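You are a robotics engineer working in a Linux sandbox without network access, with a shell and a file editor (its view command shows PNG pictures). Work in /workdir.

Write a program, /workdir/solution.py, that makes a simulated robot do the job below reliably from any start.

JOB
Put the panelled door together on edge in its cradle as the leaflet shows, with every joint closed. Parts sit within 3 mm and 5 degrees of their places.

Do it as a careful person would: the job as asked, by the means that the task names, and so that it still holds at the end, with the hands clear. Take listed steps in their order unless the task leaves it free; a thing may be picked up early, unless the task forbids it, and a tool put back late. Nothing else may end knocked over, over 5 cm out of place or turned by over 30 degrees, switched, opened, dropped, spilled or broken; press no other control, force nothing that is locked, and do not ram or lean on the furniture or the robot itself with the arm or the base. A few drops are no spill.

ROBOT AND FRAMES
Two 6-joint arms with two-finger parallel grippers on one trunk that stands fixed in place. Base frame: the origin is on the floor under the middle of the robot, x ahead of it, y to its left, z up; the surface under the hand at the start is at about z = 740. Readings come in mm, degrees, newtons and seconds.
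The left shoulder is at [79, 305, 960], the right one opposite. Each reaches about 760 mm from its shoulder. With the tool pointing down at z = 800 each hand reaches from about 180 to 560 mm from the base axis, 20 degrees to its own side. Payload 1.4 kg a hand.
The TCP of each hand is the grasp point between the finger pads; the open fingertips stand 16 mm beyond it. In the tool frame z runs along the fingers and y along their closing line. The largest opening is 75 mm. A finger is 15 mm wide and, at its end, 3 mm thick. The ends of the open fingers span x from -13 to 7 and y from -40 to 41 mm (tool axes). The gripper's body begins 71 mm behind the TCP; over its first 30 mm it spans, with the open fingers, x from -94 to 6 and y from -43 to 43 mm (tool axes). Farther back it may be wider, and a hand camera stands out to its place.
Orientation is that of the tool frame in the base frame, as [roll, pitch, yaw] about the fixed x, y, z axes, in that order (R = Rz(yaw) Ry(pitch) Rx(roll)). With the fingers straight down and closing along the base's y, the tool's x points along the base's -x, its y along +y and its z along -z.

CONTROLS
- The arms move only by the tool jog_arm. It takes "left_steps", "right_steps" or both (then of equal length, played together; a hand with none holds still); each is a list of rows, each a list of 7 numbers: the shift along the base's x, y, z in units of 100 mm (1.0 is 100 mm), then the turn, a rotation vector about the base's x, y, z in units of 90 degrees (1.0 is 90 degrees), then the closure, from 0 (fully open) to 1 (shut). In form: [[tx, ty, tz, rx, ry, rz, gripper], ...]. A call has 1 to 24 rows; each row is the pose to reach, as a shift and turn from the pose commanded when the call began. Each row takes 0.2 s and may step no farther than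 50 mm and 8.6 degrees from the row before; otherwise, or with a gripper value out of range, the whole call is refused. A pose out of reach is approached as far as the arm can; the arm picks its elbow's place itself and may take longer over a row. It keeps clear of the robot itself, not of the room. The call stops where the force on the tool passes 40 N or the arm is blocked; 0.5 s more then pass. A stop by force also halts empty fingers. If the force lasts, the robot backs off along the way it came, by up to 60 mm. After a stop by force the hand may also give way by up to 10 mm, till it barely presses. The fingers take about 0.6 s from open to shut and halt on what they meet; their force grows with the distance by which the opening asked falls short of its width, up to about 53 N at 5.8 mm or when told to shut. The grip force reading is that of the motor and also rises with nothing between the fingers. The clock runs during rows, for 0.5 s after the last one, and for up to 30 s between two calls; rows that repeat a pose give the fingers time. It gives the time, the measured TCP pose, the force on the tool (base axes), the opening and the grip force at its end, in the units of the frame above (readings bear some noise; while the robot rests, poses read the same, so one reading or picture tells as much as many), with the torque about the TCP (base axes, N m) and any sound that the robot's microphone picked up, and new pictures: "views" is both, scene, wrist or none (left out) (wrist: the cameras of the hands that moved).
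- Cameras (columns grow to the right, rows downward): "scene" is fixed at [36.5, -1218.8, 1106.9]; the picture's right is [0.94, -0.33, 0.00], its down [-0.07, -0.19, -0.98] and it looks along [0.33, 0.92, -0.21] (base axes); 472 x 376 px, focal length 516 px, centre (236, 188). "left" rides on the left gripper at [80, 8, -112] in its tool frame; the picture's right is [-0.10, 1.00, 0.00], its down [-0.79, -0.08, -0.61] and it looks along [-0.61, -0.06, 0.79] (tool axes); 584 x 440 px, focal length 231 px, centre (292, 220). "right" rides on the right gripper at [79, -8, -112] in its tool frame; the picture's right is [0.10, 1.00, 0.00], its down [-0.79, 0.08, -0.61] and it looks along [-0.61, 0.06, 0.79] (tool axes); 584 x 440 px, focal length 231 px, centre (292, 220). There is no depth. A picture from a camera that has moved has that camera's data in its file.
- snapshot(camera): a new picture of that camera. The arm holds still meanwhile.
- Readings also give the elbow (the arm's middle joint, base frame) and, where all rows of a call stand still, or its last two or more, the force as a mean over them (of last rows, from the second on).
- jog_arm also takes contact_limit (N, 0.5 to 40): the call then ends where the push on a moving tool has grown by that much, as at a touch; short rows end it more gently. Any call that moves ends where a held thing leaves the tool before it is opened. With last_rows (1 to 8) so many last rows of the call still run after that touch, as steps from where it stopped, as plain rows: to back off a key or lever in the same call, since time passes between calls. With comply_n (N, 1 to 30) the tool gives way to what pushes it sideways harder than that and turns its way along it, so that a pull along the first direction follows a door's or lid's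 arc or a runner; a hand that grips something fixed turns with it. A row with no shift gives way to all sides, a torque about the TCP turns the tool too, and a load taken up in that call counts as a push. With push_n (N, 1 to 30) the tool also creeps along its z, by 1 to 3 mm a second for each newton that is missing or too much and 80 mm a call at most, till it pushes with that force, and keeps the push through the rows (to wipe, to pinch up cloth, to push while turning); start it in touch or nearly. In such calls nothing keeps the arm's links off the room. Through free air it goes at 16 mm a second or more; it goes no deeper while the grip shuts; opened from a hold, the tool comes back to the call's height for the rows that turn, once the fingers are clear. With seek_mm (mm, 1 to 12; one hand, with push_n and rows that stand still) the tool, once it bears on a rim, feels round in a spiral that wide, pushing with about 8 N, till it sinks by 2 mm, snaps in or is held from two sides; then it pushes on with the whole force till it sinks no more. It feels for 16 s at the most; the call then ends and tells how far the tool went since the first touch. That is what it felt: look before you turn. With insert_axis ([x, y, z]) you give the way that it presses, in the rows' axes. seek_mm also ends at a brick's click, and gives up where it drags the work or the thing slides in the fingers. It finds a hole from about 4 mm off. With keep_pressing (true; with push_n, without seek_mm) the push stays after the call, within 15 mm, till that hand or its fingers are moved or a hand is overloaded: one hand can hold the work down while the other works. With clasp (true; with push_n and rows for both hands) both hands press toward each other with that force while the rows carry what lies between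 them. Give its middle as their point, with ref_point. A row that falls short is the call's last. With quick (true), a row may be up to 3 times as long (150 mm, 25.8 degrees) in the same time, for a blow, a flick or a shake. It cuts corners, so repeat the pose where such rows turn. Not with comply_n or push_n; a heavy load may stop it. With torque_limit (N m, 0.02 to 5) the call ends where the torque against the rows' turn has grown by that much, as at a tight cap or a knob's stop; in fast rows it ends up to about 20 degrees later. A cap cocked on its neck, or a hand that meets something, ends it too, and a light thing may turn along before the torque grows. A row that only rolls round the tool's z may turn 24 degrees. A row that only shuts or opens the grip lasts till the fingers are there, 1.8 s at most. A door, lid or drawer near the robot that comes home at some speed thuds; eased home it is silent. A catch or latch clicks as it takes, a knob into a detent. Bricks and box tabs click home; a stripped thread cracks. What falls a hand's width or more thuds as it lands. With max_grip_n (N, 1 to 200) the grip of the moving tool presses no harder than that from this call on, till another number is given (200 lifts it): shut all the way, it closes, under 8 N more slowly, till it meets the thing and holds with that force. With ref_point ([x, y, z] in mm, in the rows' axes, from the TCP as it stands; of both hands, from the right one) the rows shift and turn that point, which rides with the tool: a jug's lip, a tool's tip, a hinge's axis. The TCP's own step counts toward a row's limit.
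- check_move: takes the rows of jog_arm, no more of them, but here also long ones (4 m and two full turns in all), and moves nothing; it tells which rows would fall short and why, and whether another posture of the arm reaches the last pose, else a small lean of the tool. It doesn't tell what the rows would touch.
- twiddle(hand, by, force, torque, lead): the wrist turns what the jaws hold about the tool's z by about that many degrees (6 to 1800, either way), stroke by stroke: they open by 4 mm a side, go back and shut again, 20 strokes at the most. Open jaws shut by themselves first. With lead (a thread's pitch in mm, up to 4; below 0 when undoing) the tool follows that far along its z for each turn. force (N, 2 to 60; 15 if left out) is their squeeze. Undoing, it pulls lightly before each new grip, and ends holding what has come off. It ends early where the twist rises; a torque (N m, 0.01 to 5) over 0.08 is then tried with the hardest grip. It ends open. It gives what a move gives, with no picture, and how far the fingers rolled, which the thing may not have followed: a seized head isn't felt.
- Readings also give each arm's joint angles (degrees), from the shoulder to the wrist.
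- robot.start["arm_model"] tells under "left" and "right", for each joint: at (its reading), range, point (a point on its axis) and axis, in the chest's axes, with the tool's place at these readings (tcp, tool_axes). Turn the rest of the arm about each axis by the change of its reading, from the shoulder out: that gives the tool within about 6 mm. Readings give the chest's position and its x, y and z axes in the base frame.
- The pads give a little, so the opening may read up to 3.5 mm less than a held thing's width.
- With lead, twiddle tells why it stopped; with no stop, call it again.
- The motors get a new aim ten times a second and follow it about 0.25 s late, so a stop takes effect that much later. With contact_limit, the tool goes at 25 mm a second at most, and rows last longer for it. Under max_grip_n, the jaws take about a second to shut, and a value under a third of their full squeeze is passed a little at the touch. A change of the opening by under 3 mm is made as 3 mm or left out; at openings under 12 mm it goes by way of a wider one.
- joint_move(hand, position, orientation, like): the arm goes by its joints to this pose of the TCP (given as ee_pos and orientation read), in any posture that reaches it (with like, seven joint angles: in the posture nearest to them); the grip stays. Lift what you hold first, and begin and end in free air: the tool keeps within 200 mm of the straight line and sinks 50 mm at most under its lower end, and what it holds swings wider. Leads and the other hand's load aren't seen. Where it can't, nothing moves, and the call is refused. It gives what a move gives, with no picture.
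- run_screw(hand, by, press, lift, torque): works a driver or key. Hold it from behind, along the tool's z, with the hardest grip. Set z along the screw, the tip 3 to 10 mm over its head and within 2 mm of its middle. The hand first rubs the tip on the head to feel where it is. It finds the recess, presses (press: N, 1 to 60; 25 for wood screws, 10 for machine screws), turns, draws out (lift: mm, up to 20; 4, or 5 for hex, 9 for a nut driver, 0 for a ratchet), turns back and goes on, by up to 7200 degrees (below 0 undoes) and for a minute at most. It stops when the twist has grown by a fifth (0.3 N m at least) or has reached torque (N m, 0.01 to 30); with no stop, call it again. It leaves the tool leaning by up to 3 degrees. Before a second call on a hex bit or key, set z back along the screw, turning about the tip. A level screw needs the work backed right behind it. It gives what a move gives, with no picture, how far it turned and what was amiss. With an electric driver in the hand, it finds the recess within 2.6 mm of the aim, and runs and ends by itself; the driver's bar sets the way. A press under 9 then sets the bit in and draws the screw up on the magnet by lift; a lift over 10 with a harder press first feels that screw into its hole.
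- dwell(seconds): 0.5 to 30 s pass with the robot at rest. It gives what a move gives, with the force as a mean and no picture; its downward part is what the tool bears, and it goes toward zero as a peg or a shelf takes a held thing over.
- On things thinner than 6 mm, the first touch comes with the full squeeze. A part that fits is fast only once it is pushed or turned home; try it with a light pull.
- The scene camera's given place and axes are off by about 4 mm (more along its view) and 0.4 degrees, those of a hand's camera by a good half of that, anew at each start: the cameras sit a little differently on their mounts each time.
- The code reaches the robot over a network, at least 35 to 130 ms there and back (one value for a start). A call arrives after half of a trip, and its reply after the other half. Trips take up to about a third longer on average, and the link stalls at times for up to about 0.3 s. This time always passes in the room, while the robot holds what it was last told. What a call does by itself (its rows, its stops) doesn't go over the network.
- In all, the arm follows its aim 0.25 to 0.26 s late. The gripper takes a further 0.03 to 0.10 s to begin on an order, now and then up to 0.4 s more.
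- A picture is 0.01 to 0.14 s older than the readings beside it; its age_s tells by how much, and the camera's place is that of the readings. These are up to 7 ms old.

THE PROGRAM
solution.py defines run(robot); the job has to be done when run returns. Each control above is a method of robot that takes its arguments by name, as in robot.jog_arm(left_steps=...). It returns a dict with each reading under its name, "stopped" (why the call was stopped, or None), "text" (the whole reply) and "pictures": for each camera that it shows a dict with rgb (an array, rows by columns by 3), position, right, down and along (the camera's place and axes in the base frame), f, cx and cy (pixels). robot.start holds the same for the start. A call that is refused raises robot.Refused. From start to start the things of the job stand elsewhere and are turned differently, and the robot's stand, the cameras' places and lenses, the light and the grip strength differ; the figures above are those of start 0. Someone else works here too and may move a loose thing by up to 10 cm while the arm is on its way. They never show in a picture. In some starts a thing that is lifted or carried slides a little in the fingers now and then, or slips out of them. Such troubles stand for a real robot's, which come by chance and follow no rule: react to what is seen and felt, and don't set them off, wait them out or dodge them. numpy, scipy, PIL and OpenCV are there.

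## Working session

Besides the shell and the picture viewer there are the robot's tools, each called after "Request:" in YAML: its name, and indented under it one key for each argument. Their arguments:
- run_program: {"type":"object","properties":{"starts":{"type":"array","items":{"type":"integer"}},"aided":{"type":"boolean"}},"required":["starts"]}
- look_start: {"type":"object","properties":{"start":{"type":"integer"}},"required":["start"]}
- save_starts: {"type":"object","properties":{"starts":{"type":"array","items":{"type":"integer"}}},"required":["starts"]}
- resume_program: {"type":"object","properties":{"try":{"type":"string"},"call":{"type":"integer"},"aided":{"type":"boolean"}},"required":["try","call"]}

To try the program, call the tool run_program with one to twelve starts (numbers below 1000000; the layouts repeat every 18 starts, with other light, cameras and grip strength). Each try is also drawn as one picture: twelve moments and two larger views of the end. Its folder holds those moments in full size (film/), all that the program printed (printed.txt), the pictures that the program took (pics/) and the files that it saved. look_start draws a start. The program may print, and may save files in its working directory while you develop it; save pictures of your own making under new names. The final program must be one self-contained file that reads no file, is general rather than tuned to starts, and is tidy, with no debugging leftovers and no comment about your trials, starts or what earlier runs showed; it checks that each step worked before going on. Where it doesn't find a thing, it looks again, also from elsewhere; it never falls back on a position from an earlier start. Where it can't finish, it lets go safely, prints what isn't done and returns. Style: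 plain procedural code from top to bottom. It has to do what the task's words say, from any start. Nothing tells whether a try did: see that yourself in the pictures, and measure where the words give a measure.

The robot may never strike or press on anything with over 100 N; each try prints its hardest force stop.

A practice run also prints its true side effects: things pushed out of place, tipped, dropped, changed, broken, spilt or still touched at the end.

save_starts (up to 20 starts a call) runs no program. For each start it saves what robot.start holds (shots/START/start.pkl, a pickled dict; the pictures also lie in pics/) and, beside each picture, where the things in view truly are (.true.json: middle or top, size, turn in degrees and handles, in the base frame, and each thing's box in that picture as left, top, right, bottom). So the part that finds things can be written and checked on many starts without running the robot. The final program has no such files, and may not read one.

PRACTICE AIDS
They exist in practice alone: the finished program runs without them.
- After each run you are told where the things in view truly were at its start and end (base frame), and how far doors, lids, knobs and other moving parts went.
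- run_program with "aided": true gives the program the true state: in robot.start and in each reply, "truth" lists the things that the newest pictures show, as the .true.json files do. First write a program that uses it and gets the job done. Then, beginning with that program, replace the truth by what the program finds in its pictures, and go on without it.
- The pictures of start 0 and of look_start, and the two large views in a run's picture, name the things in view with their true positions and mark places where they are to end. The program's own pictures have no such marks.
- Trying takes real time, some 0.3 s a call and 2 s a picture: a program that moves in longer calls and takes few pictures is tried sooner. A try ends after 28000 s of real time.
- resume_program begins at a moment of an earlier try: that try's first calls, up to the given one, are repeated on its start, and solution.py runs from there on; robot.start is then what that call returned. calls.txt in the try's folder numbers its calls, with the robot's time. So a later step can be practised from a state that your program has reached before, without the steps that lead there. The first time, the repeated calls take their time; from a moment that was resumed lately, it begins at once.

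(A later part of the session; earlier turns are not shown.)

```bash
cd /workdir; cat src/c_world.py src/d_move.py
```

```text
# ---------------------------------------------------------------- the things, and what is known of them and the arms

TABLE = 740.0
STAND = (-150, 155, -460, 460, 600, 865)
BOTH = (1, -1)
STILE_RIMS = np.array([((x * half, s * y0, 18), (x * half, s * y1, 18)) for x in BOTH for s in BOTH
                       for half, y0, y1 in ((4.2, 0, 8.5), (3.3, 8.5, 112), (4.2, 112, 132))]
                      + [((-4.2, s * 132, 18), (4.2, s * 132, 18)) for s in BOTH])
PANEL_RIMS = [rim for x in BOTH for s in BOTH for rim in (((x * 3, s * 50, -73.7), (x * 3, s * 50, 73.7)),
                                                          ((x * 1.7, -50, s * 75), (x * 1.7, 50, s * 75)))]
MODELS = {
    "cradle": solid([(-40, 40, -170, 170, 0, 12)] + [(-26, 26, s * 140.5, s * 156, 12, 34) for s in BOTH]
                    + [(x * 10.5, x * 26, s * 96, s * 140.5, 12, 34) for x in BOTH for s in BOTH], "beech"),
    "bottom stile": solid([(-10, 10, -140, 140, -18, 18)], "ash", STILE_RIMS),
    "top stile": solid([(-10, 10, -140, 140, -18, 18)], "ash", -STILE_RIMS),
    "rail": solid([(-10, 10, -18, 18, -69, 69)] + [(-4, 4, -10, 10, s * 69, s * 87) for s in BOTH], "ash",
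                  [((x * 3.3, -18, -69), (x * 3.3, -18, 69)) for x in BOTH], 85),
    "muntin": solid([(-10, 10, -16, 16, -69, 69)] + [(-4, 4, -8.5, 8.5, s * 69, s * 87) for s in BOTH], "ash",
                    [((x * 3.3, s * 16, -69), (x * 3.3, s * 16, 69)) for x in BOTH for s in BOTH], 85),
    "panel": solid([(-3, 3, -50, 50, -73.7, 73.7), (-1.7, 1.7, -50, 50, -75, 75), (-5.5, 5.5, -35, 35, -58, 58)], "walnut",
                   PANEL_RIMS, edged=False),
    "holder": solid([(-48, 48, -65, 65, 0, 25)], "beech"),
    "leaflet": solid([(0, 1, -210, 210, 0, 305)], "paper"),
}
KINDS = {name: name.removeprefix("first ").removeprefix("second ") for name in (
    "cradle", "bottom stile", "top stile", "first rail", "second rail", "muntin", "holder", "first panel",
    "second panel", "leaflet")}
STILES = ("bottom stile", "top stile")
RAILS = ("first rail", "second rail")
STICKS = RAILS + ("muntin",)
PANELS = ("first panel", "second panel")
SLOTS = {panel: pose(None, (x, 0, 83)) for panel, x in zip(PANELS, (-26, 26))}
GRIP_WIDTH = {"bottom stile": 20, "top stile": 20, "rail": 36, "muntin": 32, "panel": 11}

# Each arm's errors: joint offsets, backlash, scatter from move to move, bending per N m, its foot, its camera.
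OFFSET, PLAY, WOBBLE, BENDING, FOOT, MOUNT = (slice(6 * k, 6 * k + 6) for k in range(6))
ARM_MEAN = np.r_[np.zeros(6), -0.15, -0.04, 0, 0, -0.1, -0.1, np.zeros(6), 0, 0.02, 0, 0.3, 0.2, 0, np.zeros(12)]
ARM_SIGMA = np.r_[[1.8] * 6, [0.08] * 6, 0.06, 0.07, 0.07, 0.1, 0.1, 0.1, 0, 0.05, 0.05, 0.25, 0.25, 0,
                  3, 3, 3, 1.0, 1.0, 0, 2, 2, 3, 0.25, 0.25, 0.25]
ARM_AT = {"left": np.arange(36), "right": np.arange(36, 72)}
THING_AT = {name: np.arange(6) + 72 + 6 * k for k, name in enumerate(KINDS)}
STATES = 72 + 6 * len(KINDS)
STIFFNESS = np.radians([80.0, 80.0, 80.0, 10.0, 10.0, 10.0])
FRICTION = np.array([0.35, 1.0, 0.95, 0.8, 0.7, 0.75])


def new_state(robot):
    S = SimpleNamespace(robot=robot, things={}, arms={}, missing=set(KINDS), in_holder=set(PANELS), done=[], looks=0,
                        sorted=False, tumbled=set(), failures=[], holder_turn=0.0, left_end=400.0, x=np.zeros(STATES), P=np.zeros((STATES, STATES)))
    for hand in HANDS:
        at = ARM_AT[hand]
        S.x[at], S.P[at, at] = ARM_MEAN, ARM_SIGMA ** 2
        q, picture = ik(hand, read_pose(robot.start, hand)), robot.start["pictures"][hand]
        lens = {"f": picture["f"], "centre": np.array([picture["cx"], picture["cy"]]) - 0.5, "shape": np.shape(picture["rgb"])}
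        S.arms[hand] = SimpleNamespace(q=q, aim=q, side=np.zeros(6), lash=np.zeros(6), sag=np.zeros(6), adrift=False,
                                       friction=FRICTION.copy(), closure=0.0, width=robot.start[hand + "_width"], holds=None,
                                       mount=inv(fk(hand, q)) @ camera_pose(picture), lens=lens)
    return S


def fork(S):
    """A copy of the state to try something on."""
    return SimpleNamespace(**{**vars(S), "things": dict(S.things), "x": S.x.copy(), "P": S.P.copy()})


def note_posture(S, hand, q):
    arm, at = S.arms[hand], ARM_AT[hand][WOBBLE]
    if np.abs(q - arm.q).max() > 0.25:
        S.x[at] = S.P[at] = S.P[:, at] = 0
        S.P[at, at] = ARM_SIGMA[WOBBLE] ** 2
    arm.lash = np.where(np.abs(q - arm.q) > 2, arm.side, np.clip(arm.lash + (q - arm.q) / 0.16, -1, 1))
    arm.q = q


def take_readings(S, reply):
    for hand, arm in S.arms.items():
        note_posture(S, hand, ik(hand, read_pose(reply, hand)))
        arm.width = reply[hand + "_width"]


def foot_pose(S, hand):
    foot = pose(None, (60.0, 300.0 * SIDE[hand], 900.0))
    return foot @ twist(S.x[ARM_AT[hand]][FOOT]) @ inv(foot), foot


def bent(S, hand, q):
    """True joint angles for these readings."""
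    errors = S.x[ARM_AT[hand]]
    return q + errors[OFFSET] + errors[BENDING] * gravity(hand, q)


def solve(S, hand, T):
    """The joint readings at which the tool truly has these poses."""
    true = ik(hand, inv(foot_pose(S, hand)[0]) @ T)
    return 2 * true - bent(S, hand, true)


def strain(S, hand):
    """Torque (N m) with which each joint presses on the work."""
    arm = S.arms[hand]
    beyond = arm.aim - arm.q - arm.sag
    return STIFFNESS * (beyond - np.clip(beyond, -1.3 * FRICTION, 1.3 * FRICTION))


def hand_state(S, hand):
    """The tool's true pose, and how it moves with each error."""
    arm, at = S.arms[hand], ARM_AT[hand]
    errors = S.x[at]
    load = gravity(hand, arm.q) - strain(S, hand)
    q = arm.q + errors[OFFSET] + errors[PLAY] * arm.lash + errors[WOBBLE] + errors[BENDING] * load
    base, foot = foot_pose(S, hand)
    J = adjoint(base) @ jacobian(hand, q, np.zeros(3))
    rows = np.zeros((6, STATES))
    rows[:, at[:30]] = np.hstack([J, J * arm.lash, J, J * load, adjoint(foot)])
    return base @ fk(hand, q), rows


def thing_state(S, name):
    thing = S.things[name]
    T, rows = hand_state(S, thing.hand) if thing.hand else (pose(), np.zeros((6, STATES)))
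    T = T @ thing.T @ twist(S.x[THING_AT[name]])
    rows[:, THING_AT[name]] = adjoint(T)
    return T, rows


def camera_state(S, view):
    T, rows = hand_state(S, view["hand"])
    at = ARM_AT[view["hand"]][MOUNT]
    T = T @ S.arms[view["hand"]].mount @ twist(S.x[at])
    rows[:, at] = adjoint(T)
    return T, rows


def hand_pose(S, hand):
    return hand_state(S, hand)[0]


def where(S, name):
    return thing_state(S, name)[0]


def grip_of(S, name):
    """The pose of the tool that holds a part, in the part's frame."""
    return inv(where(S, name)) @ hand_pose(S, S.things[name].hand)


def loosen(S, name, sigma, frame=None):
    """Allows for an unknown shift and turn of a thing, in the given frame or in base axes about its middle."""
    T = where(S, name)
    A = adjoint(inv(T) @ (pose(None, T[:3, 3]) if frame is None else frame)) * sigma
    S.P[np.ix_(THING_AT[name], THING_AT[name])] += A @ A.T


def define(S, name, T, sigma, rows=0.0, hand=None, frame=None):
    """Gives a thing a pose whose error follows the rows, and is otherwise as large as sigma."""
    carrier, carried = hand_state(S, hand) if hand else (pose(), np.zeros((6, STATES)))
    F = np.eye(STATES)
    F[THING_AT[name]] = adjoint(inv(T)) @ (rows - carried)
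    S.P, S.x[THING_AT[name]] = F @ S.P @ F.T, 0
    S.things[name] = SimpleNamespace(T=inv(carrier) @ T, hand=hand)
    loosen(S, name, sigma, frame)


def gripper_body(width):
    steps = ((-13, 6, 9, 16), (-19, 9, 1, 9), (-27, 12, -8, 1), (-38, 15, -18, -8), (-52, 18, -29, -18),
             (-72, 22, -42, -29), (-94, 28, -71, -42))
    boxes = [(x, 7, s * width / 2, s * (width / 2 + y), z0, z1) for x, y, z0, z1 in steps for s in BOTH]
    return blocks(boxes + [(-94, 8, -48, 48, -101, -61), (-79, -9, -36, 36, -200, -101), (-9, 105, -24, 24, -141, -106)])


def arm_bodies(S, hand, q=None):
    """An arm as boxes: gripper, wrist, forearm and upper arm."""
    points, axes, T = chain(hand, bent(S, hand, S.arms[hand].q if q is None else q))
    base = foot_pose(S, hand)[0]
    bodies = [(gripper_body(S.arms[hand].width), base @ T)]
    for k in (3, 2, 1):
        along = points[k + 1] - points[k]
        length = np.linalg.norm(along)
        R = np.array([along / length, axes[1], np.cross(along / length, axes[1])]).T
        bodies.append((blocks([(-35, length + 35, -45, 45, -40, 103 if k == 3 else 40)]), base @ pose(R, points[k])))
    return bodies


def scene_from(S, view, C):
    """The known things, then the other arm and the room, in the frame of the camera at C."""
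    bodies = [(MODELS[KINDS[name]], where(S, name)) for name in S.things] + arm_bodies(S, OTHER[view["hand"]])
    room = [(blocks([STAND]), pose()), (blocks([(100, 860, -650, 900, 700, TABLE - 3)], "table"), pose())]
    return [(model, inv(C) @ T) for model, T in bodies + room]


def fit(S, view, names, limit=40):
    """Fits the named things to a picture. Gives the new x and P, and each thing's count and quality of edges."""
    start, order = S.x, list(S.things)
    values, vectors = np.linalg.eigh(S.P)
    root, e = vectors * np.sqrt(np.maximum(values, 0)), np.zeros(STATES)
    result = start, S.P, {}
    for step in range(5):
        C, camera_rows = camera_state(S, view)
        edges = visible_edges(view, scene_from(S, view, C), [order.index(name) for name in names], 5.0 if step else 7.0)
        if len(edges["uv"]) < 10:
            break
        pixels, A = edge_jacobian(view, edges) @ adjoint(inv(C)), np.zeros((len(edges["uv"]), STATES))
        for name in names:
            own = edges["thing"] == order.index(name)
            A[own] = pixels[own] @ ((thing_state(S, name)[1] - camera_rows) @ root)
        values, vectors = np.linalg.eigh(A.T @ A)
        V = vectors[:, -max(1, (values > 0.02).sum()):]
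        reach = int(np.clip(3 * np.percentile(np.linalg.norm(A, axis=1), 80), 4, (limit, 8, 4, 4, 4)[step]))
        change, H, quality = align(view, edges, A @ V, e @ V, 1 if reach == 4 else reach ** 2 // 6, reach)
        e = V @ (e @ V + change)
        S.x = start + root @ e
        gain = root @ V
        seen = {name: quality[edges["thing"] == order.index(name)] for name in names}
        result = (S.x, S.P - gain @ (np.eye(len(H)) - np.linalg.inv(H)) @ gain.T,
                  {name: (len(q), q.mean()) for name, q in seen.items() if len(q)})
        if step and np.abs(A @ V @ change).max() < 0.7:
            break
    S.x = start
    return result


# ---------------------------------------------------------------- keeping clear of things, and moving

FIXTURES = blocks([(100, 1100, -1100, 1100, 600, TABLE), STAND, (-45, 45, -45, 45, 865, 1700)]
                  + [(15, 105, s * 255, s * 345, 865, 1000) for s in BOTH])
JOINT_WEIGHT = np.array([1.0, 1.0, 0.8, 0.6, 0.5, 0.3])
UNREACHED = "can't reach there"


class Trouble(Exception):
    """A step that didn't work out."""


class NoWay(Trouble):
    """A place that a hand can't get to."""


@cache
def hand_balls(width):
    """Balls (x, y, z, radius) that make up a gripper with this opening."""
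    balls = [(x, y, -76, 15) for x in (-80, -55, -30, -6) for y in (-30, 0, 30)]
    balls += [(-44, 0, -105, 42), (-44, 0, -135, 36), (-44, 0, -166, 48), (88, 0, -123, 24), (50, 0, -123, 10)]
    for z in np.linspace(14, -68, 8):
        far = np.interp(z, (-58, 14), (-91, -11))
        for x in np.linspace(far, 5, int((5 - far) / 15) + 2):
            balls += [(x, s * (width / 2 + y), z, 2) for s in BOTH for y in (2, np.interp(z, (-58, 14), (25, 3)))]
    return np.array(balls, float)


def part_balls(name, T):
    model = MODELS[KINDS[name]]
    sizes = np.ceil((model["high"][0] - model["low"][0]) / 14).astype(int) + 1
    grid = np.meshgrid(*map(np.linspace, model["low"][0], model["high"][0], np.where(sizes > 3, sizes, 2)))
    tips = np.vstack([model["low"], model["high"]])
    points = apply(T, np.vstack([np.stack(grid, -1).reshape(-1, 3), tips]))
    return np.c_[points, np.zeros(len(points))]


def as_boxes(bodies):
    frames = np.concatenate([inv(T @ pose(None, (m["low"] + m["high"]) / 2)) for m, T in bodies])
    return frames.astype(np.float32), np.concatenate([(m["high"] - m["low"]) / 2 for m, _ in bodies]).astype(np.float32)


def obstacles(S, hand=None, skip=None, extra=()):
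    """Boxes to keep clear of: the room, the things, and with a wide berth a hand's fellow and further arm bodies."""
    names = [name for name in S.things if name != skip and S.things[name].hand in (None, OTHER.get(hand))]
    arms = [({"low": model["low"] - 28, "high": model["high"] + 28}, T)
            for model, T in list(extra) + (arm_bodies(S, OTHER[hand]) if hand else [])]
    beyond = blocks([(100, 1100, S.left_end, 1200, 600, TABLE + 115)])
    return as_boxes([(FIXTURES, pose()), (beyond, pose())] + [(MODELS[KINDS[name]], where(S, name)) for name in names] + arms)


def box_distances(boxes, points):
    frames, halves = boxes
    local = (points.astype(np.float32) @ frames[:, :3, :3].reshape(-1, 3).T).reshape(points.shape[:-1] + (-1, 3))
    out = np.abs(local + frames[:, :3, 3]) - halves
    x, y, z = np.moveaxis(np.maximum(out, 0), -1, 0)
    return np.sqrt(x * x + y * y + z * z) + np.minimum(np.maximum(np.maximum(out[..., 0], out[..., 1]), out[..., 2]), 0)


def gap(balls, T, boxes):
    return (box_distances(boxes, apply(T, balls[:, :3])).min(-1) - balls[:, 3]).min(-1)


def clearance(S, hand, Q, balls, boxes):
    """How near the arm, with these balls on its tool, comes to the boxes in each posture."""
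    points, axes, T = chain(hand, bent(S, hand, np.atleast_2d(Q)))
    upper, fore = (points[:, k, None] + np.linspace(0, 1, 5)[:, None] * (points[:, k + 1] - points[:, k])[:, None] for k in (1, 2))
    hand_points = apply(T, balls[:, :3])
    motor = points[:, 4:5] + SIDE[hand] * np.array([[42], [72]]) * axes[:, 4:5]
    centres = apply(foot_pose(S, hand)[0], np.concatenate([hand_points, upper[:, 2:4], fore, motor], 1))
    radii = np.r_[balls[:, 3], 40, 40, 55, 45, 45, 45, 52, 42, 49]
    near = box_distances(boxes, centres[:, np.r_[0:len(balls):7, -9:0]]).min((0, 1)) < 170
    near[0] = True
    own = np.linalg.norm(hand_points[:, :, None] - upper[:, None], axis=-1).min(-1) - balls[:, 3] - 40
    return np.minimum((box_distances((boxes[0][near], boxes[1][near]), centres).min(-1) - radii).min(-1), own.min(-1))


def carried_balls(S, hand):
    arm = S.arms[hand]
    if arm.holds is None:
        return hand_balls(round(arm.width))
    return np.vstack([hand_balls(round(arm.width)), part_balls(arm.holds, inv(hand_pose(S, hand)) @ where(S, arm.holds))])


def steps_between(hand, a, b, shift, turn):
    """Postures on the joints' straight way from a to b, which move the tool by no more than shift and turn each."""
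    T = fk(hand, np.linspace(a, b, 13))
    step = max(np.linalg.norm(np.diff(T[:, :3, 3], axis=0), axis=1).max() / shift,
               np.linalg.norm(turn_of(T[1:] @ inv(T[:-1])), axis=1).max() / turn)
    return np.linspace(a, b, int(12 * step) + 2)[1:]


def way_out(S, hand, q):
    """Postures on the roomiest straight way from a narrow place to free air."""
    balls, boxes, T = carried_balls(S, hand), obstacles(S, hand), fk(hand, bent(S, hand, q))
    ways = []
    for direction in np.stack(np.meshgrid((-1, -0.3, 0, 0.3, 1), (-1, -0.3, 0, 0.3, 1), (0.01, 1)), -1).reshape(-1, 3):
        Q = solve(S, hand, shifted(T, np.arange(0, 200, 8)[:, None] * direction / np.linalg.norm(direction)))
        rooms = np.where(leeway(Q) > 0, clearance(S, hand, np.nan_to_num(Q), balls, boxes), -99)
        ways += [(rooms[:n].min() + min(rooms[n - 1], 28) / 5 - n / 50, [q, *Q[1:n]]) for n in range(1, len(Q))]
    return max(ways, key=lambda way: way[0])[1]


def route(S, hand, start, goal, margin):
    """Postures that lead from the start to the goal through free air, if there are any."""
    balls, boxes = carried_balls(S, hand), obstacles(S, hand)
    ends = np.array([start, goal])
    room = clearance(S, hand, ends, balls, boxes)

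    def free(a, b):
        Q = steps_between(hand, a, b, 16, 4)
        away = np.linalg.norm((Q[:, None] - ends) * JOINT_WEIGHT, axis=-1)
        return np.all(clearance(S, hand, Q, balls, boxes) > np.minimum(room - 2 + margin ** 2 / 480 * away, margin).min(1))

    if free(start, goal):
        return [goal]
    rng = np.random.default_rng(margin)
    moves = [(-back, 0, up) for back in (0, 60, 120) for up in (0, 40, 90, 150, 220)][1:]
    lifted = [solve(S, hand, shifted(T, np.array(moves))) for T in fk(hand, bent(S, hand, ends))]
    spread = start + rng.random((240, 1)) * (goal - start) + rng.normal(size=(240, 6)) * 22 * rng.random((240, 1)) ** 0.5
    nodes = np.vstack(lifted + [spread])
    nodes = nodes[leeway(nodes) > 3]
    nodes = np.vstack([ends, nodes[np.concatenate([clearance(S, hand, Q, balls, boxes) for Q in np.array_split(nodes, 8)]) > margin + 4]])
    cost = np.linalg.norm((nodes[:, None] - nodes) * JOINT_WEIGHT, axis=-1) ** 1.1 + 8
    checked = set()
    for _ in range(250):
        length, after = dijkstra(cost, indices=1, return_predecessors=True)
        if length[0] > 1e5:
            break
        path = [0]
        while path[-1] != 1:
            path.append(after[path[-1]])
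        blocked = next(((a, b) for a, b in zip(path, path[1:])
                        if (a, b) not in checked and not (free(nodes[a], nodes[b]) and not checked.add((a, b)))), None)
        if blocked is None:
            return list(nodes[path[1:]])
        cost[blocked] = cost[blocked[::-1]] = 1e6
    return []


def lose(S, name):
    """Notes that a part has fallen to somewhere below."""
    define(S, name, pose(None, (*where(S, name)[:2, 3], TABLE - 200)), 1.0)
    S.missing, S.tumbled = S.missing | {name}, S.tumbled | ({name} & set(RAILS))


def notice_drop(S):
    """Gives a part up for lost if the fingers that held it have shut."""
    for hand, arm in S.arms.items():
        name = arm.holds
        if name and arm.width < GRIP_WIDTH[KINDS[name]] - 8:
            arm.holds = None
            lose(S, name)
            raise Trouble(f"the {name} has slipped out of the {hand} hand")


def send(S, hand, aims):
    """Plays joint aims as rows of tool poses, unless one is out of reach. Tells why the hand stopped, if it did."""
    arm = S.arms[hand]
    aims = np.clip(aims, Q_LOW + 0.3, Q_HIGH - 0.3)
    Q = np.vstack([steps_between(hand, a, b, 45, 7.8) for a, b in zip([arm.aim, *aims], aims)])
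    for some in np.array_split(Q, (len(Q) + 23) // 24):
        A, T = fk(hand, arm.aim), fk(hand, some)
        rows = np.c_[(T[:, :3, 3] - A[:3, 3]) / 100, turn_of(T @ inv(A)) / 90, np.full(len(T), arm.closure)]
        steps = {hand + "_steps": rows.tolist()}
        if np.abs(rows[:, :6]).max() > 1e-4 and "would fall short" in S.robot.check_move(**steps)["text"]:
            return UNREACHED
        reply = S.robot.jog_arm(**steps)
        arm.aim = some[-1]
        take_readings(S, reply)
        for each in S.arms.values() if reply["stopped"] else [arm] * ("out of reach" in reply["text"]):
            each.aim, each.adrift = each.q, True
        notice_drop(S)
        if "leant on" in reply["text"]:
            raise Trouble(f"the {hand} arm has touched something")
        if reply["stopped"]:
            return "was stopped"
    return None


def lead(S, hand, Q):
    """Aims that carry the joints through these postures against their friction."""
    arm = S.arms[hand]
    last, aims = arm.q, []
    friction = arm.friction * np.interp(np.abs(Q - arm.q).max(0), (1, 3), (0.75, 1))
    for q in Q:
        moves = np.abs(q - last) > 0.1
        arm.side, last = np.where(moves, np.sign(q - last), arm.side), np.where(moves, q, last)
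        aims.append(q + arm.sag + arm.side * friction)
    return np.array(aims)


def move(S, hand, Q):
    """Goes through postures in free air, and learns how far the joints stay behind."""
    arm = S.arms[hand]
    far = np.abs(Q[-1] - arm.q) > 2
    stopped = send(S, hand, lead(S, hand, np.array([*Q, Q[-1], Q[-1]])))
    if stopped:
        raise (NoWay if stopped == UNREACHED else Trouble)(f"the {hand} hand {stopped}")
    behind = np.clip(Q[-1] - arm.q, -1.5, 1.5)
    arm.sag = np.clip(arm.sag + np.where(far, 0.6, 0.35) * behind, -2.5, 2.5)
    arm.friction = np.clip(arm.friction + 0.12 * far * arm.side * behind, 0.7 * FRICTION, 1.4 * FRICTION)


def travel(S, hand, goal):
    """Takes a free way to a posture."""
    if leeway(goal) <= 0:
        raise NoWay(f"the {hand} hand {UNREACHED}")
    Q, out, back = [S.arms[hand].q], [], []
    way = route(S, hand, Q[0], goal, 24)
    if not way:
        out, back = way_out(S, hand, Q[0]), way_out(S, hand, goal)[::-1]
        way = route(S, hand, out[-1], back[0], 24) or route(S, hand, out[-1], back[0], 12)
    if not way:
        raise NoWay(f"there is no free way for the {hand} hand")
    for q in out[1:] + way + back[1:]:
        Q += [*steps_between(hand, Q[-1], q, 32, 6.5), q]
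    move(S, hand, Q[1:])


def postures(S, hand, poses):
    """Readings for these true tool poses, exact near the present one."""
    Q = solve(S, hand, np.array([hand_pose(S, hand), *poses]))
    Q = Q[1:] + S.arms[hand].q - Q[0]
    if not leeway(Q).min() > -1.5:
        raise NoWay(f"the {hand} hand can't reach there")
    return Q


def line(A, B, step):
    """Poses on the straight way from A to B, about step mm apart."""
    length = np.linalg.norm(B[:3, 3] - A[:3, 3]) + 3 * np.linalg.norm(turn_of(B @ inv(A)))
    return [between(A, B, s) for s in np.linspace(0, 1, int(length / step) + 2)[1:]]


def glide(S, hand, T, step=8.0):
    move(S, hand, postures(S, hand, line(hand_pose(S, hand), T, step)))


def settle(S, hand, T, within=1.2, point=(0, 0, 0)):
    """Glides to a pose, and corrects till a point of the tool's frame is near to its place."""
    for k in range(5):
        now = hand_pose(S, hand)
        if np.linalg.norm(apply(now, point) - apply(T, point)) < within + k / 2 and np.linalg.norm(turn_of(now @ inv(T))) < 1 + k / 4:
            return
        glide(S, hand, T)
    if np.linalg.norm(apply(hand_pose(S, hand), point) - apply(T, point)) > 7:
        raise Trouble(f"something is in the way of the {hand} hand")


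def set_fingers(S, hand, opening):
    arm = S.arms[hand]
    arm.closure = float(np.clip(1 - opening / 75, 0, 1))
    return send(S, hand, [arm.aim] * 3)
```

```bash
cd /workdir; cat src/e_find.py
```

```text
# ---------------------------------------------------------------- finding things, and following them

CELL = 3.0
GRID = np.stack(np.meshgrid(np.arange(120, 840, CELL), np.arange(-600, 760, CELL), [TABLE]), -1)[:, :, 0]
POOR_FIT = {"cradle": 0.4, "bottom stile": 0.36, "top stile": 0.36, "rail": 0.28, "muntin": 0.28, "panel": 0.22,
            "holder": 0.3, "leaflet": 0.15}
SHAPES = {  # stuff, height, width, length, yaws, least score, least quality, the things that have this footprint
    "cradle": ("wood", 12, 80, 340, range(-24, 25, 4), 0.45, 0.56, ("cradle",)),
    "stile": ("wood", 35, 20, 280, range(0, 180, 3), 0.55, 0.58, STILES),
    "holder": ("wood", 24, 96, 130, range(-90, 90, 6), 0.6, 0.42, ("holder",)),
    "stick": ("wood", 19, 34, 172, range(0, 180, 5), 0.55, 0.33, STICKS),
    "leaflet": ("paper", 40, 40, 420, range(-28, 29, 4), 0.45, 0.4, ("leaflet",)),
}
SURVEY = ((245, 430, 12, 5), (310, 330, 0, 30), (340, 130, -10, 42), (260, 150, -10, 6))


def blank_view(S, hand):
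    arm = S.arms[hand]
    return {**arm.lens, "hand": hand, "mask": gripper_mask(hand, arm.width, arm.lens["shape"])}


def take_view(S, hand):
    """A new picture, with the arm's posture at that moment."""
    picture = S.robot.snapshot(camera=hand)["pictures"][hand]
    note_posture(S, hand, ik(hand, camera_pose(picture) @ inv(S.arms[hand].mount)))
    rgb = np.asarray(picture["rgb"], np.float32)
    return {**blank_view(S, hand), "rgb": rgb, "light": (rgb / 255) ** GAMMA}


def stuff_maps(S, view):
    """How much each pixel looks like wood and like paper, judged against the green table top."""
    rgb = cv2.GaussianBlur(view["rgb"], (0, 0), 0.6)
    redness = (rgb[..., 0] - rgb[..., 1]) / (rgb.sum(-1) + 30)
    X = apply(inv(camera_state(S, view)[0]), GRID[40:-40:3, 35:-40:3])
    values, seen = sample(view, np.dstack([redness, rgb]), X)
    values = values[seen] if seen.sum() > 30 else np.dstack([redness, rgb]).reshape(-1, 4)
    red, _, _, blue = np.median(values[values[:, 0] <= np.percentile(values[:, 0], 55)], 0)
    wood = np.clip((redness - red) / max(-red, 0.03) / 0.35 - 1.6, 0, 1)
    paper = np.clip(rgb[..., 2] / blue / 0.25 - 5, 0, 1) * np.clip((rgb[..., 2] / (rgb[..., 0] + 1) - 0.66) / 0.08, 0, 1)
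    paper = cv2.morphologyEx(paper * wood, cv2.MORPH_CLOSE, np.ones((9, 9), np.uint8))
    return {"wood": wood.astype(np.float32), "paper": paper.astype(np.float32)}


def footprints(S, view, stuff, height):
    """For each cell of the table, whether that stuff shows over it both low and high; a half where it is hidden."""
    if stuff not in view:
        view.update(stuff_maps(S, view))
    C = camera_state(S, view)[0]
    X = apply(inv(C), GRID + np.multiply.outer((1, height), EZ)[:, None, None])
    values, seen = sample(view, view[stuff], X)
    seen &= (GRID[..., 0] - STAND[1]) * (C[2, 3] - STAND[5]) > (STAND[1] - C[0, 3]) * (STAND[5] - TABLE)
    cells = np.where(seen & (np.abs(X[..., :2]).max(-1) < 1.5 * X[..., 2]), values, np.float32(0.5)).min(0)
    for name in [name for name, thing in S.things.items() if not thing.hand and name not in S.missing | {"leaflet"}]:
        model = MODELS[KINDS[name]]
        corners = np.stack(np.meshgrid(*zip(model["low"][0] - 3, model["high"][0] + 3)), -1).reshape(-1, 3)
        outline = (apply(where(S, name), corners) - GRID[0, 0])[:, :2] / CELL
        cv2.fillConvexPoly(cells, cv2.convexHull(np.round(outline).astype(np.int32)), 0)
    return cells


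def rectangles(cells, width, length, yaws, shaded):
    """Poses on the table, best first, where a rectangle (width along x) is filled and its margins are free.

    With shaded, one long side may be filled too, since the thing hides the table there."""
    w, h = round(width / CELL), round(length / CELL)
    middle, found = np.array(cells.shape[1::-1]) / 2, []
    for yaw in yaws:
        R = rot(yaw * EZ)[:2, :2]
        size = (np.abs(R.T) @ middle * 2).astype(int) + (w, h)
        sums = cv2.integral(cv2.warpAffine(cells, np.c_[R, middle - R @ size / 2], tuple(size.tolist()), borderValue=0.5,
                                           flags=cv2.INTER_LINEAR | cv2.WARP_INVERSE_MAP), sdepth=cv2.CV_32F)

        def mean(x0, x1, y0, y1):
            a, b, c, d = (sums[y + 5:y - h - 6, x + 5:x - w - 6] for y in (y0, y1) for x in (x0, x1))
            return (a + d - b - c) / ((x1 - x0) * (y1 - y0))

        sides, ends = (mean(-5, -1, 0, h), mean(w + 1, w + 5, 0, h)), (mean(0, w, -5, -1), mean(0, w, h + 1, h + 5))
        score = mean(0, w, 0, h) - (np.minimum(*sides) * 0.7 if shaded else sum(sides) * 0.45) - 0.35 * sum(ends)
        peaks = np.argwhere((score > 0.42) & (score == cv2.dilate(score, np.ones((9, 9), np.uint8))))[:20]
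        found += [(score[i, j], yaw, GRID[0, 0, :2] + CELL * (middle + R @ ((j + 4.5 + w / 2, i + 4.5 + h / 2) - size / 2)))
                  for i, j in peaks]
    kept = []
    for score, yaw, place in sorted(found, key=lambda f: -f[0]):
        if all(np.any(np.abs(apply(inv(T), (*place, TABLE))[:2]) > (width / 2 + 10, length / 2)) for _, T in kept):
            kept.append((score, pose(rot(yaw * EZ), (*place, TABLE))))
    return kept[:4]


def groove_shade(S, view, name, face):
    """How much darker the middle line of a part's narrow face is than its flanks; NaN if the view doesn't tell."""
    model, C = MODELS[KINDS[name]], camera_state(S, view)[0]
    half, T = model["high"][0], inv(C) @ where(S, name)
    along = np.cross(EX, face)
    X = apply(T, face * half + np.linspace(-0.9, 0.9, 30)[:, None] * along * half + np.array([0, -6.6, 6.6])[:, None, None] * EX)
    values, seen = sample(view, view["light"], X)
    uv = project(view, X)
    step = uv[0, -1] - uv[0, 0]
    apart = np.abs((uv[1] - uv[2]) @ (step[1], -step[0])) / np.linalg.norm(step)
    clear = cast(scene_from(S, view, C), X[0] / X[0, :, 2:])[0] > X[0, :, 2] - 1
    use = seen.all(0) & clear & (apart > 3.2)
    if use.sum() < 8:
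        return np.nan
    shade = np.log(values[:, use].sum(-1) + 0.01)
    return np.median(np.minimum(shade[1], shade[2]) - shade[0])


def guess(S, view, places):
    """Fits things that a view shows near these poses. Gives the quality of the fit, and the state with them in it."""
    trial = fork(S)
    trial.things = {name: thing for name, thing in S.things.items() if name not in S.missing}
    (first, T), *others = places.items()
    C, rows = camera_state(S, view)
    centre, ray = pose(None, T[:3, 3]), T[:3, 3] - C[:3, 3]
    rows = adjoint(inv(centre)) @ rows
    rows[:3] -= np.outer(ray / ray[2], rows[2])
    rows[3:5] = 0
    define(trial, first, T, (5, 5, 0.15, 0.1, 0.1, 3), adjoint(centre) @ rows)
    for name, T in others:
        define(trial, name, T, (0.7, 0.7, 0.2, 0.4, 0.4, 0.4), thing_state(trial, first)[1])
    trial.x, trial.P, seen = fit(trial, view, list(places), 20)
    count = sum(n for n, _ in seen.values())
    return sum(n * quality for n, quality in seen.values()) / (count + 6), trial


def layouts(S, shape, name, T):
    """Poses of the things that make a footprint at T, turned as little as may be from how they were."""
    rest = {"stile": pose(None, 18 * EZ), "leaflet": pose(rot(30 * EY), -20 * EX),
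            "stick": pose(rot(90 * EX) @ rot(90 * EZ), 10 * EZ)}.get(shape, pose())
    if name in S.things and (T @ rest)[:3, 1] @ where(S, name)[:3, 1] < 0:
        T = T @ pose(rot(180 * EZ))
    standing = {panel: T @ slot for panel, slot in SLOTS.items() if panel in S.in_holder}
    return {name: T @ rest, **(standing if shape == "holder" else {})}


def discover(S, view):
    """Searches a picture for the things that are missing."""
    for shape, (stuff, height, width, length, yaws, least_score, least_quality, names) in SHAPES.items():
        if not S.missing & set(names):
            continue
        for score, T in rectangles(footprints(S, view, stuff, height), width, length, yaws, shape in ("holder", "leaflet")):
            wanted = {KINDS[name]: name for name in names[::-1] if name in S.missing and score > least_score}
            found = [(*guess(S, view, layouts(S, shape, name, T)), name) for name in wanted.values()]
            if shape == "stile":
                found = [(quality, trial, name) for quality, trial, name in found
                         if (groove_shade(trial, view, name, EZ) - 0.25) * (1 if name == "bottom stile" else -1) > 0]
            quality, trial, _ = max(found, key=lambda f: f[0], default=(0, None, None))
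            if quality > least_quality:
                S.things, S.x, S.P = {**S.things, **trial.things}, trial.x, trial.P
                S.missing = S.missing - set(trial.things)
                S.left_end = max(S.left_end, *(corners(S, name)[:, 1].max() + 80 for name in S.things if name != "leaflet"), 0)


def refit(S, view, name, moves, sigma):
    """Tries a thing at other places, moved in its own axes, and keeps one that fits the picture clearly better."""
    least = max(view["seen"].get(name, (0, 0))[1], POOR_FIT[KINDS[name]] + 0.06) + 0.06
    found = []
    for M in moves:
        trial = fork(S)
        trial.things[name] = SimpleNamespace(T=S.things[name].T @ M, hand=S.things[name].hand)
        loosen(trial, name, sigma, where(trial, name))
        trial.x, trial.P, seen = fit(trial, view, [name], 20)
        count, quality = seen.get(name, (0, 0))
        found.append((count * (quality - least), (count, quality), trial))
    gain, seen, trial = max(found, key=lambda f: f[0])
    if gain > 2:
        S.things, S.x, S.P, view["seen"][name] = trial.things, trial.x, trial.P, seen
        view["lost"].pop(name, None)


def check_grip(S, view, name):
    """Finds a held part anew if it has slid in the fingers. A view of a panel's edge doesn't tell that."""
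    G, eye = grip_of(S, name), (inv(where(S, name)) @ camera_state(S, view)[0])[:3, 3]
    if name in PANELS and abs(eye[0]) < 0.4 * np.linalg.norm(eye):
        return
    closing, along = np.abs(G[:3, 1]).round(), EY if name in STILES else EZ
    shifts = [s * along for s in (-24, -12, 0, 12, 24)] + [s * np.cross(closing, along) for s in (-10, 10)]
    turns = [turned(pose(), angle * closing, G[:3, 3]) for angle in (-25, -16, -8, 8, 16, 25)]
    refit(S, view, name, [*pose(None, np.array(shifts)), *turns], np.r_[4 - 3.8 * closing, 0.3 + 3 * closing])


def stand_panels(S):
    """Takes the panels to stand in their slots, where they may lean a little."""
    for panel in sorted(S.in_holder - S.missing):
        T, rows = thing_state(S, "holder")
        define(S, panel, T @ SLOTS[panel], (0.3, 0.5, 0.2, 0.1, 0.9, 0.2), rows, frame=T @ shifted(SLOTS[panel], -70 * EZ))


def look(S, hand):
    """Takes a picture, fits the known things to it and searches it for the missing ones.

    The view tells how well each thing was seen, and which were not where they should be."""
    view = take_view(S, hand)
    for name, thing in S.things.items():
        if thing.hand:
            loosen(S, name, (0.4, 0.05, 0.4, 0.15, 0.5, 0.15), hand_pose(S, thing.hand))
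        elif name != "cradle" and name not in S.done:
            loosen(S, name, (0.15, 0.15, 0.03, 0.02, 0.02, 0.05))
    stand_panels(S)
    view["seen"], view["lost"] = {}, {}
    for _ in range(3):
        names = [name for name in S.things if name not in {*S.missing, *view["lost"], "leaflet"}]
        x, P, seen = fit(S, view, names) if names else (S.x, S.P, {})
        lost = {name: count for name, (count, quality) in seen.items() if count > 14 and quality < POOR_FIT[KINDS[name]]}
        view["lost"].update(lost)
        if not lost:
            S.x, S.P, view["seen"] = x, P, seen
            break
    for name in {arm.holds for arm in S.arms.values()} - {None}:
        if name in view["lost"] or view["seen"].get(name, (0, 1))[1] < POOR_FIT[KINDS[name]] + 0.25:
            check_grip(S, view, name)
    for name in STILES + STICKS + ("holder",):
        if view["lost"].get(name, 0) > 30 and name not in S.done and not S.things[name].hand:
            S.missing = S.missing | {name} | (S.in_holder if name == "holder" else set())
    discover(S, view)
    stand_panels(S)
    return view


def park(S, hand):
    """Takes a hand aside. After a stop its commanded pose is only roughly known, and is set anew there."""
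    arm, q = S.arms[hand], solve(S, hand, tool((235, SIDE[hand] * 490, 1020), SIDE[hand] * 48, 15))
    if np.abs(q - arm.q).max() > 5:
        travel(S, hand, q)
    if arm.adrift:
        T = fk(hand, arm.aim)
        angles = Rot.from_matrix(T[:3, :3]).as_euler("xyz", degrees=True)
        take_readings(S, S.robot.joint_move(hand=hand, position=T[:3, 3].tolist(), orientation=angles.tolist()))
        arm.adrift = False


def park_both(S):
    try:
        park(S, "left")
    except NoWay:
        pass
    for hand in ("right", "left"):
        park(S, hand)


def survey(S):
    """Looks over the table with both hands till all things are found."""
    park_both(S)
    for shift in (0, 70, -30):
        for hand in HANDS:
            for x, y, yaw, tilt in SURVEY:
                T = tool((x + shift / 2, SIDE[hand] * (y + shift), 1015), SIDE[hand] * (yaw + shift / 4), tilt + abs(shift) / 8)
                travel(S, hand, solve(S, hand, T))
                look(S, hand)
            park(S, hand)
        if not S.missing:
            break
    S.missing -= {"leaflet"}
    if S.missing:
        raise Trouble("I can't find the " + " and the ".join(sorted(S.missing)))


def viewpoints(S, hand, points, near, far, faces=None, avoid=()):
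    """Postures from which the hand's camera sees these points, best first, with their costs."""
    arm, rng, n = S.arms[hand], np.random.default_rng(S.looks), 12000
    S.looks += 1
    R = Rot.from_euler("ZYZ", rng.uniform((-130, 75, -100), (130, 180, 100), (n, 3)), degrees=True).as_matrix()
    ray = np.c_[rng.uniform((-0.7, -0.75), (0.7, -0.2), (n, 2)), np.ones(n)]
    distance, centre = rng.uniform(near, far, n), points.mean(0)
    T = pose(R, centre - (R @ apply(arm.mount, ray * (distance / np.linalg.norm(ray, axis=1))[:, None])[..., None])[..., 0])
    Q = solve(S, hand, T)
    good = (leeway(Q) > 7) & (T[:, 2, 3] > TABLE + 50)
    if not good.any():
        return []
    Q, C, distance = Q[good], T[good] @ arm.mount, distance[good]
    view = blank_view(S, hand)
    X = apply(inv(C), points)
    seen = sample(view, np.zeros(view["mask"].shape, np.float32), X)[1] & (np.abs(X[..., :2]).max(-1) < X[..., 2])
    toward = (C[:, :3, 3] - centre) / distance[:, None]
    cost = distance / 70 + np.linalg.norm((Q - arm.q) * JOINT_WEIGHT, axis=1) / 70
    if faces is not None:
        cost += 8 * (1 - (toward @ faces.T).max(1))
    boxes, balls, found = obstacles(S, hand, extra=avoid), carried_balls(S, hand), []
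    order = np.argsort(cost + 8 * (1 - seen.mean(1)))
    order = order[clearance(S, hand, Q[order], balls[balls[:, 3] > 20], boxes) > 24][:300]
    rooms = ((k, clearance(S, hand, Q[k], balls, boxes)[0]) for k in order)
    for k, room in islice(((k, room) for k, room in rooms if room > 24), 50):
        clear = cast(scene_from(S, view, C[k]), X[k] / X[k, :, 2:])[0] > X[k, :, 2] - 4
        found.append((cost[k] + 8 * (1 - np.mean(seen[k] & clear)) + max(45 - room, 0) / 25, hand, Q[k]))
    return sorted(found, key=lambda f: f[0])


def go_look(S, hands, points, near, far, faces=None, avoid=()):
    """Looks at the points with the hand that sees them best."""
    options = sorted((option for hand in hands for option in viewpoints(S, hand, points, near, far, faces, avoid)),
                     key=lambda option: option[0])
    for _, hand, q in options[:4]:
        try:
            travel(S, hand, q)
        except NoWay:
            continue
        return look(S, hand)
    raise NoWay("there is no place to look from")


def corners(S, name):
    model = MODELS[KINDS[name]]
    return apply(where(S, name), np.stack(np.meshgrid(*zip(model["low"][0], model["high"][0])), -1).reshape(-1, 3))


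def find_missing(S):
    """Looks for things that have been moved, first around their last places."""
    for near in (200, 280, 340):
        for name in sorted(S.missing - set(PANELS)):
            if name in S.missing:
                around = np.array([(x, y, 0) for x in (-70, 70) for y in (-70, 70)])
                points = (corners(S, name)[:, None] + around).reshape(-1, 3)
                go_look(S, HANDS, np.maximum(points, (0, -np.inf, TABLE)), near, near + 120, EZ[None])
    if S.missing:
        survey(S)


def inspect(S, name):
    """Looks at a lying stick from the side to find its groove. Tells how much more it looks like a muntin than a rail."""
    for _ in range(5):
        find_missing(S)
        side = where(S, name)[:3, 1]
        view = go_look(S, HANDS, corners(S, name), 150, 260, 0.7 * np.array([EZ + side, EZ - side]))
        if name in view["lost"]:
            continue
        T, rows = thing_state(S, name)
        if (camera_state(S, view)[0][:3, 3] - T[:3, 3]) @ T[:3, 1] > 0:
            T = T @ FLIPS[1]
        bare = SimpleNamespace(**{**vars(S), "missing": set(STICKS)})
        (as_muntin, _), (as_rail, trial) = (guess(bare, view, {kind: T}) for kind in ("muntin", RAILS[0]))
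        shade = groove_shade(trial, view, RAILS[0], -EY)
        if max(as_muntin, as_rail) > 0.4 and np.isfinite(shade):
            define(S, name, T @ FLIPS[int(shade < 0.2)], (1, 1, 0, 0, 0, 0.3), rows)
            return as_muntin - as_rail + min(shade, 0.2)
    raise Trouble(f"I can't make out the {name}")


def swap(S, a, b):
    """Exchanges the names of two things."""
    order = np.arange(STATES)
    order[THING_AT[a]], order[THING_AT[b]] = THING_AT[b], THING_AT[a]
    S.x, S.P, S.things[a], S.things[b] = S.x[order], S.P[np.ix_(order, order)], S.things[b], S.things[a]


def sort_sticks(S):
    """Tells the muntin from the rails."""
    likeliest = max(STICKS, key=lambda name: inspect(S, name))
    find_missing(S)
    swap(S, likeliest, "muntin")
    S.sorted = True
```

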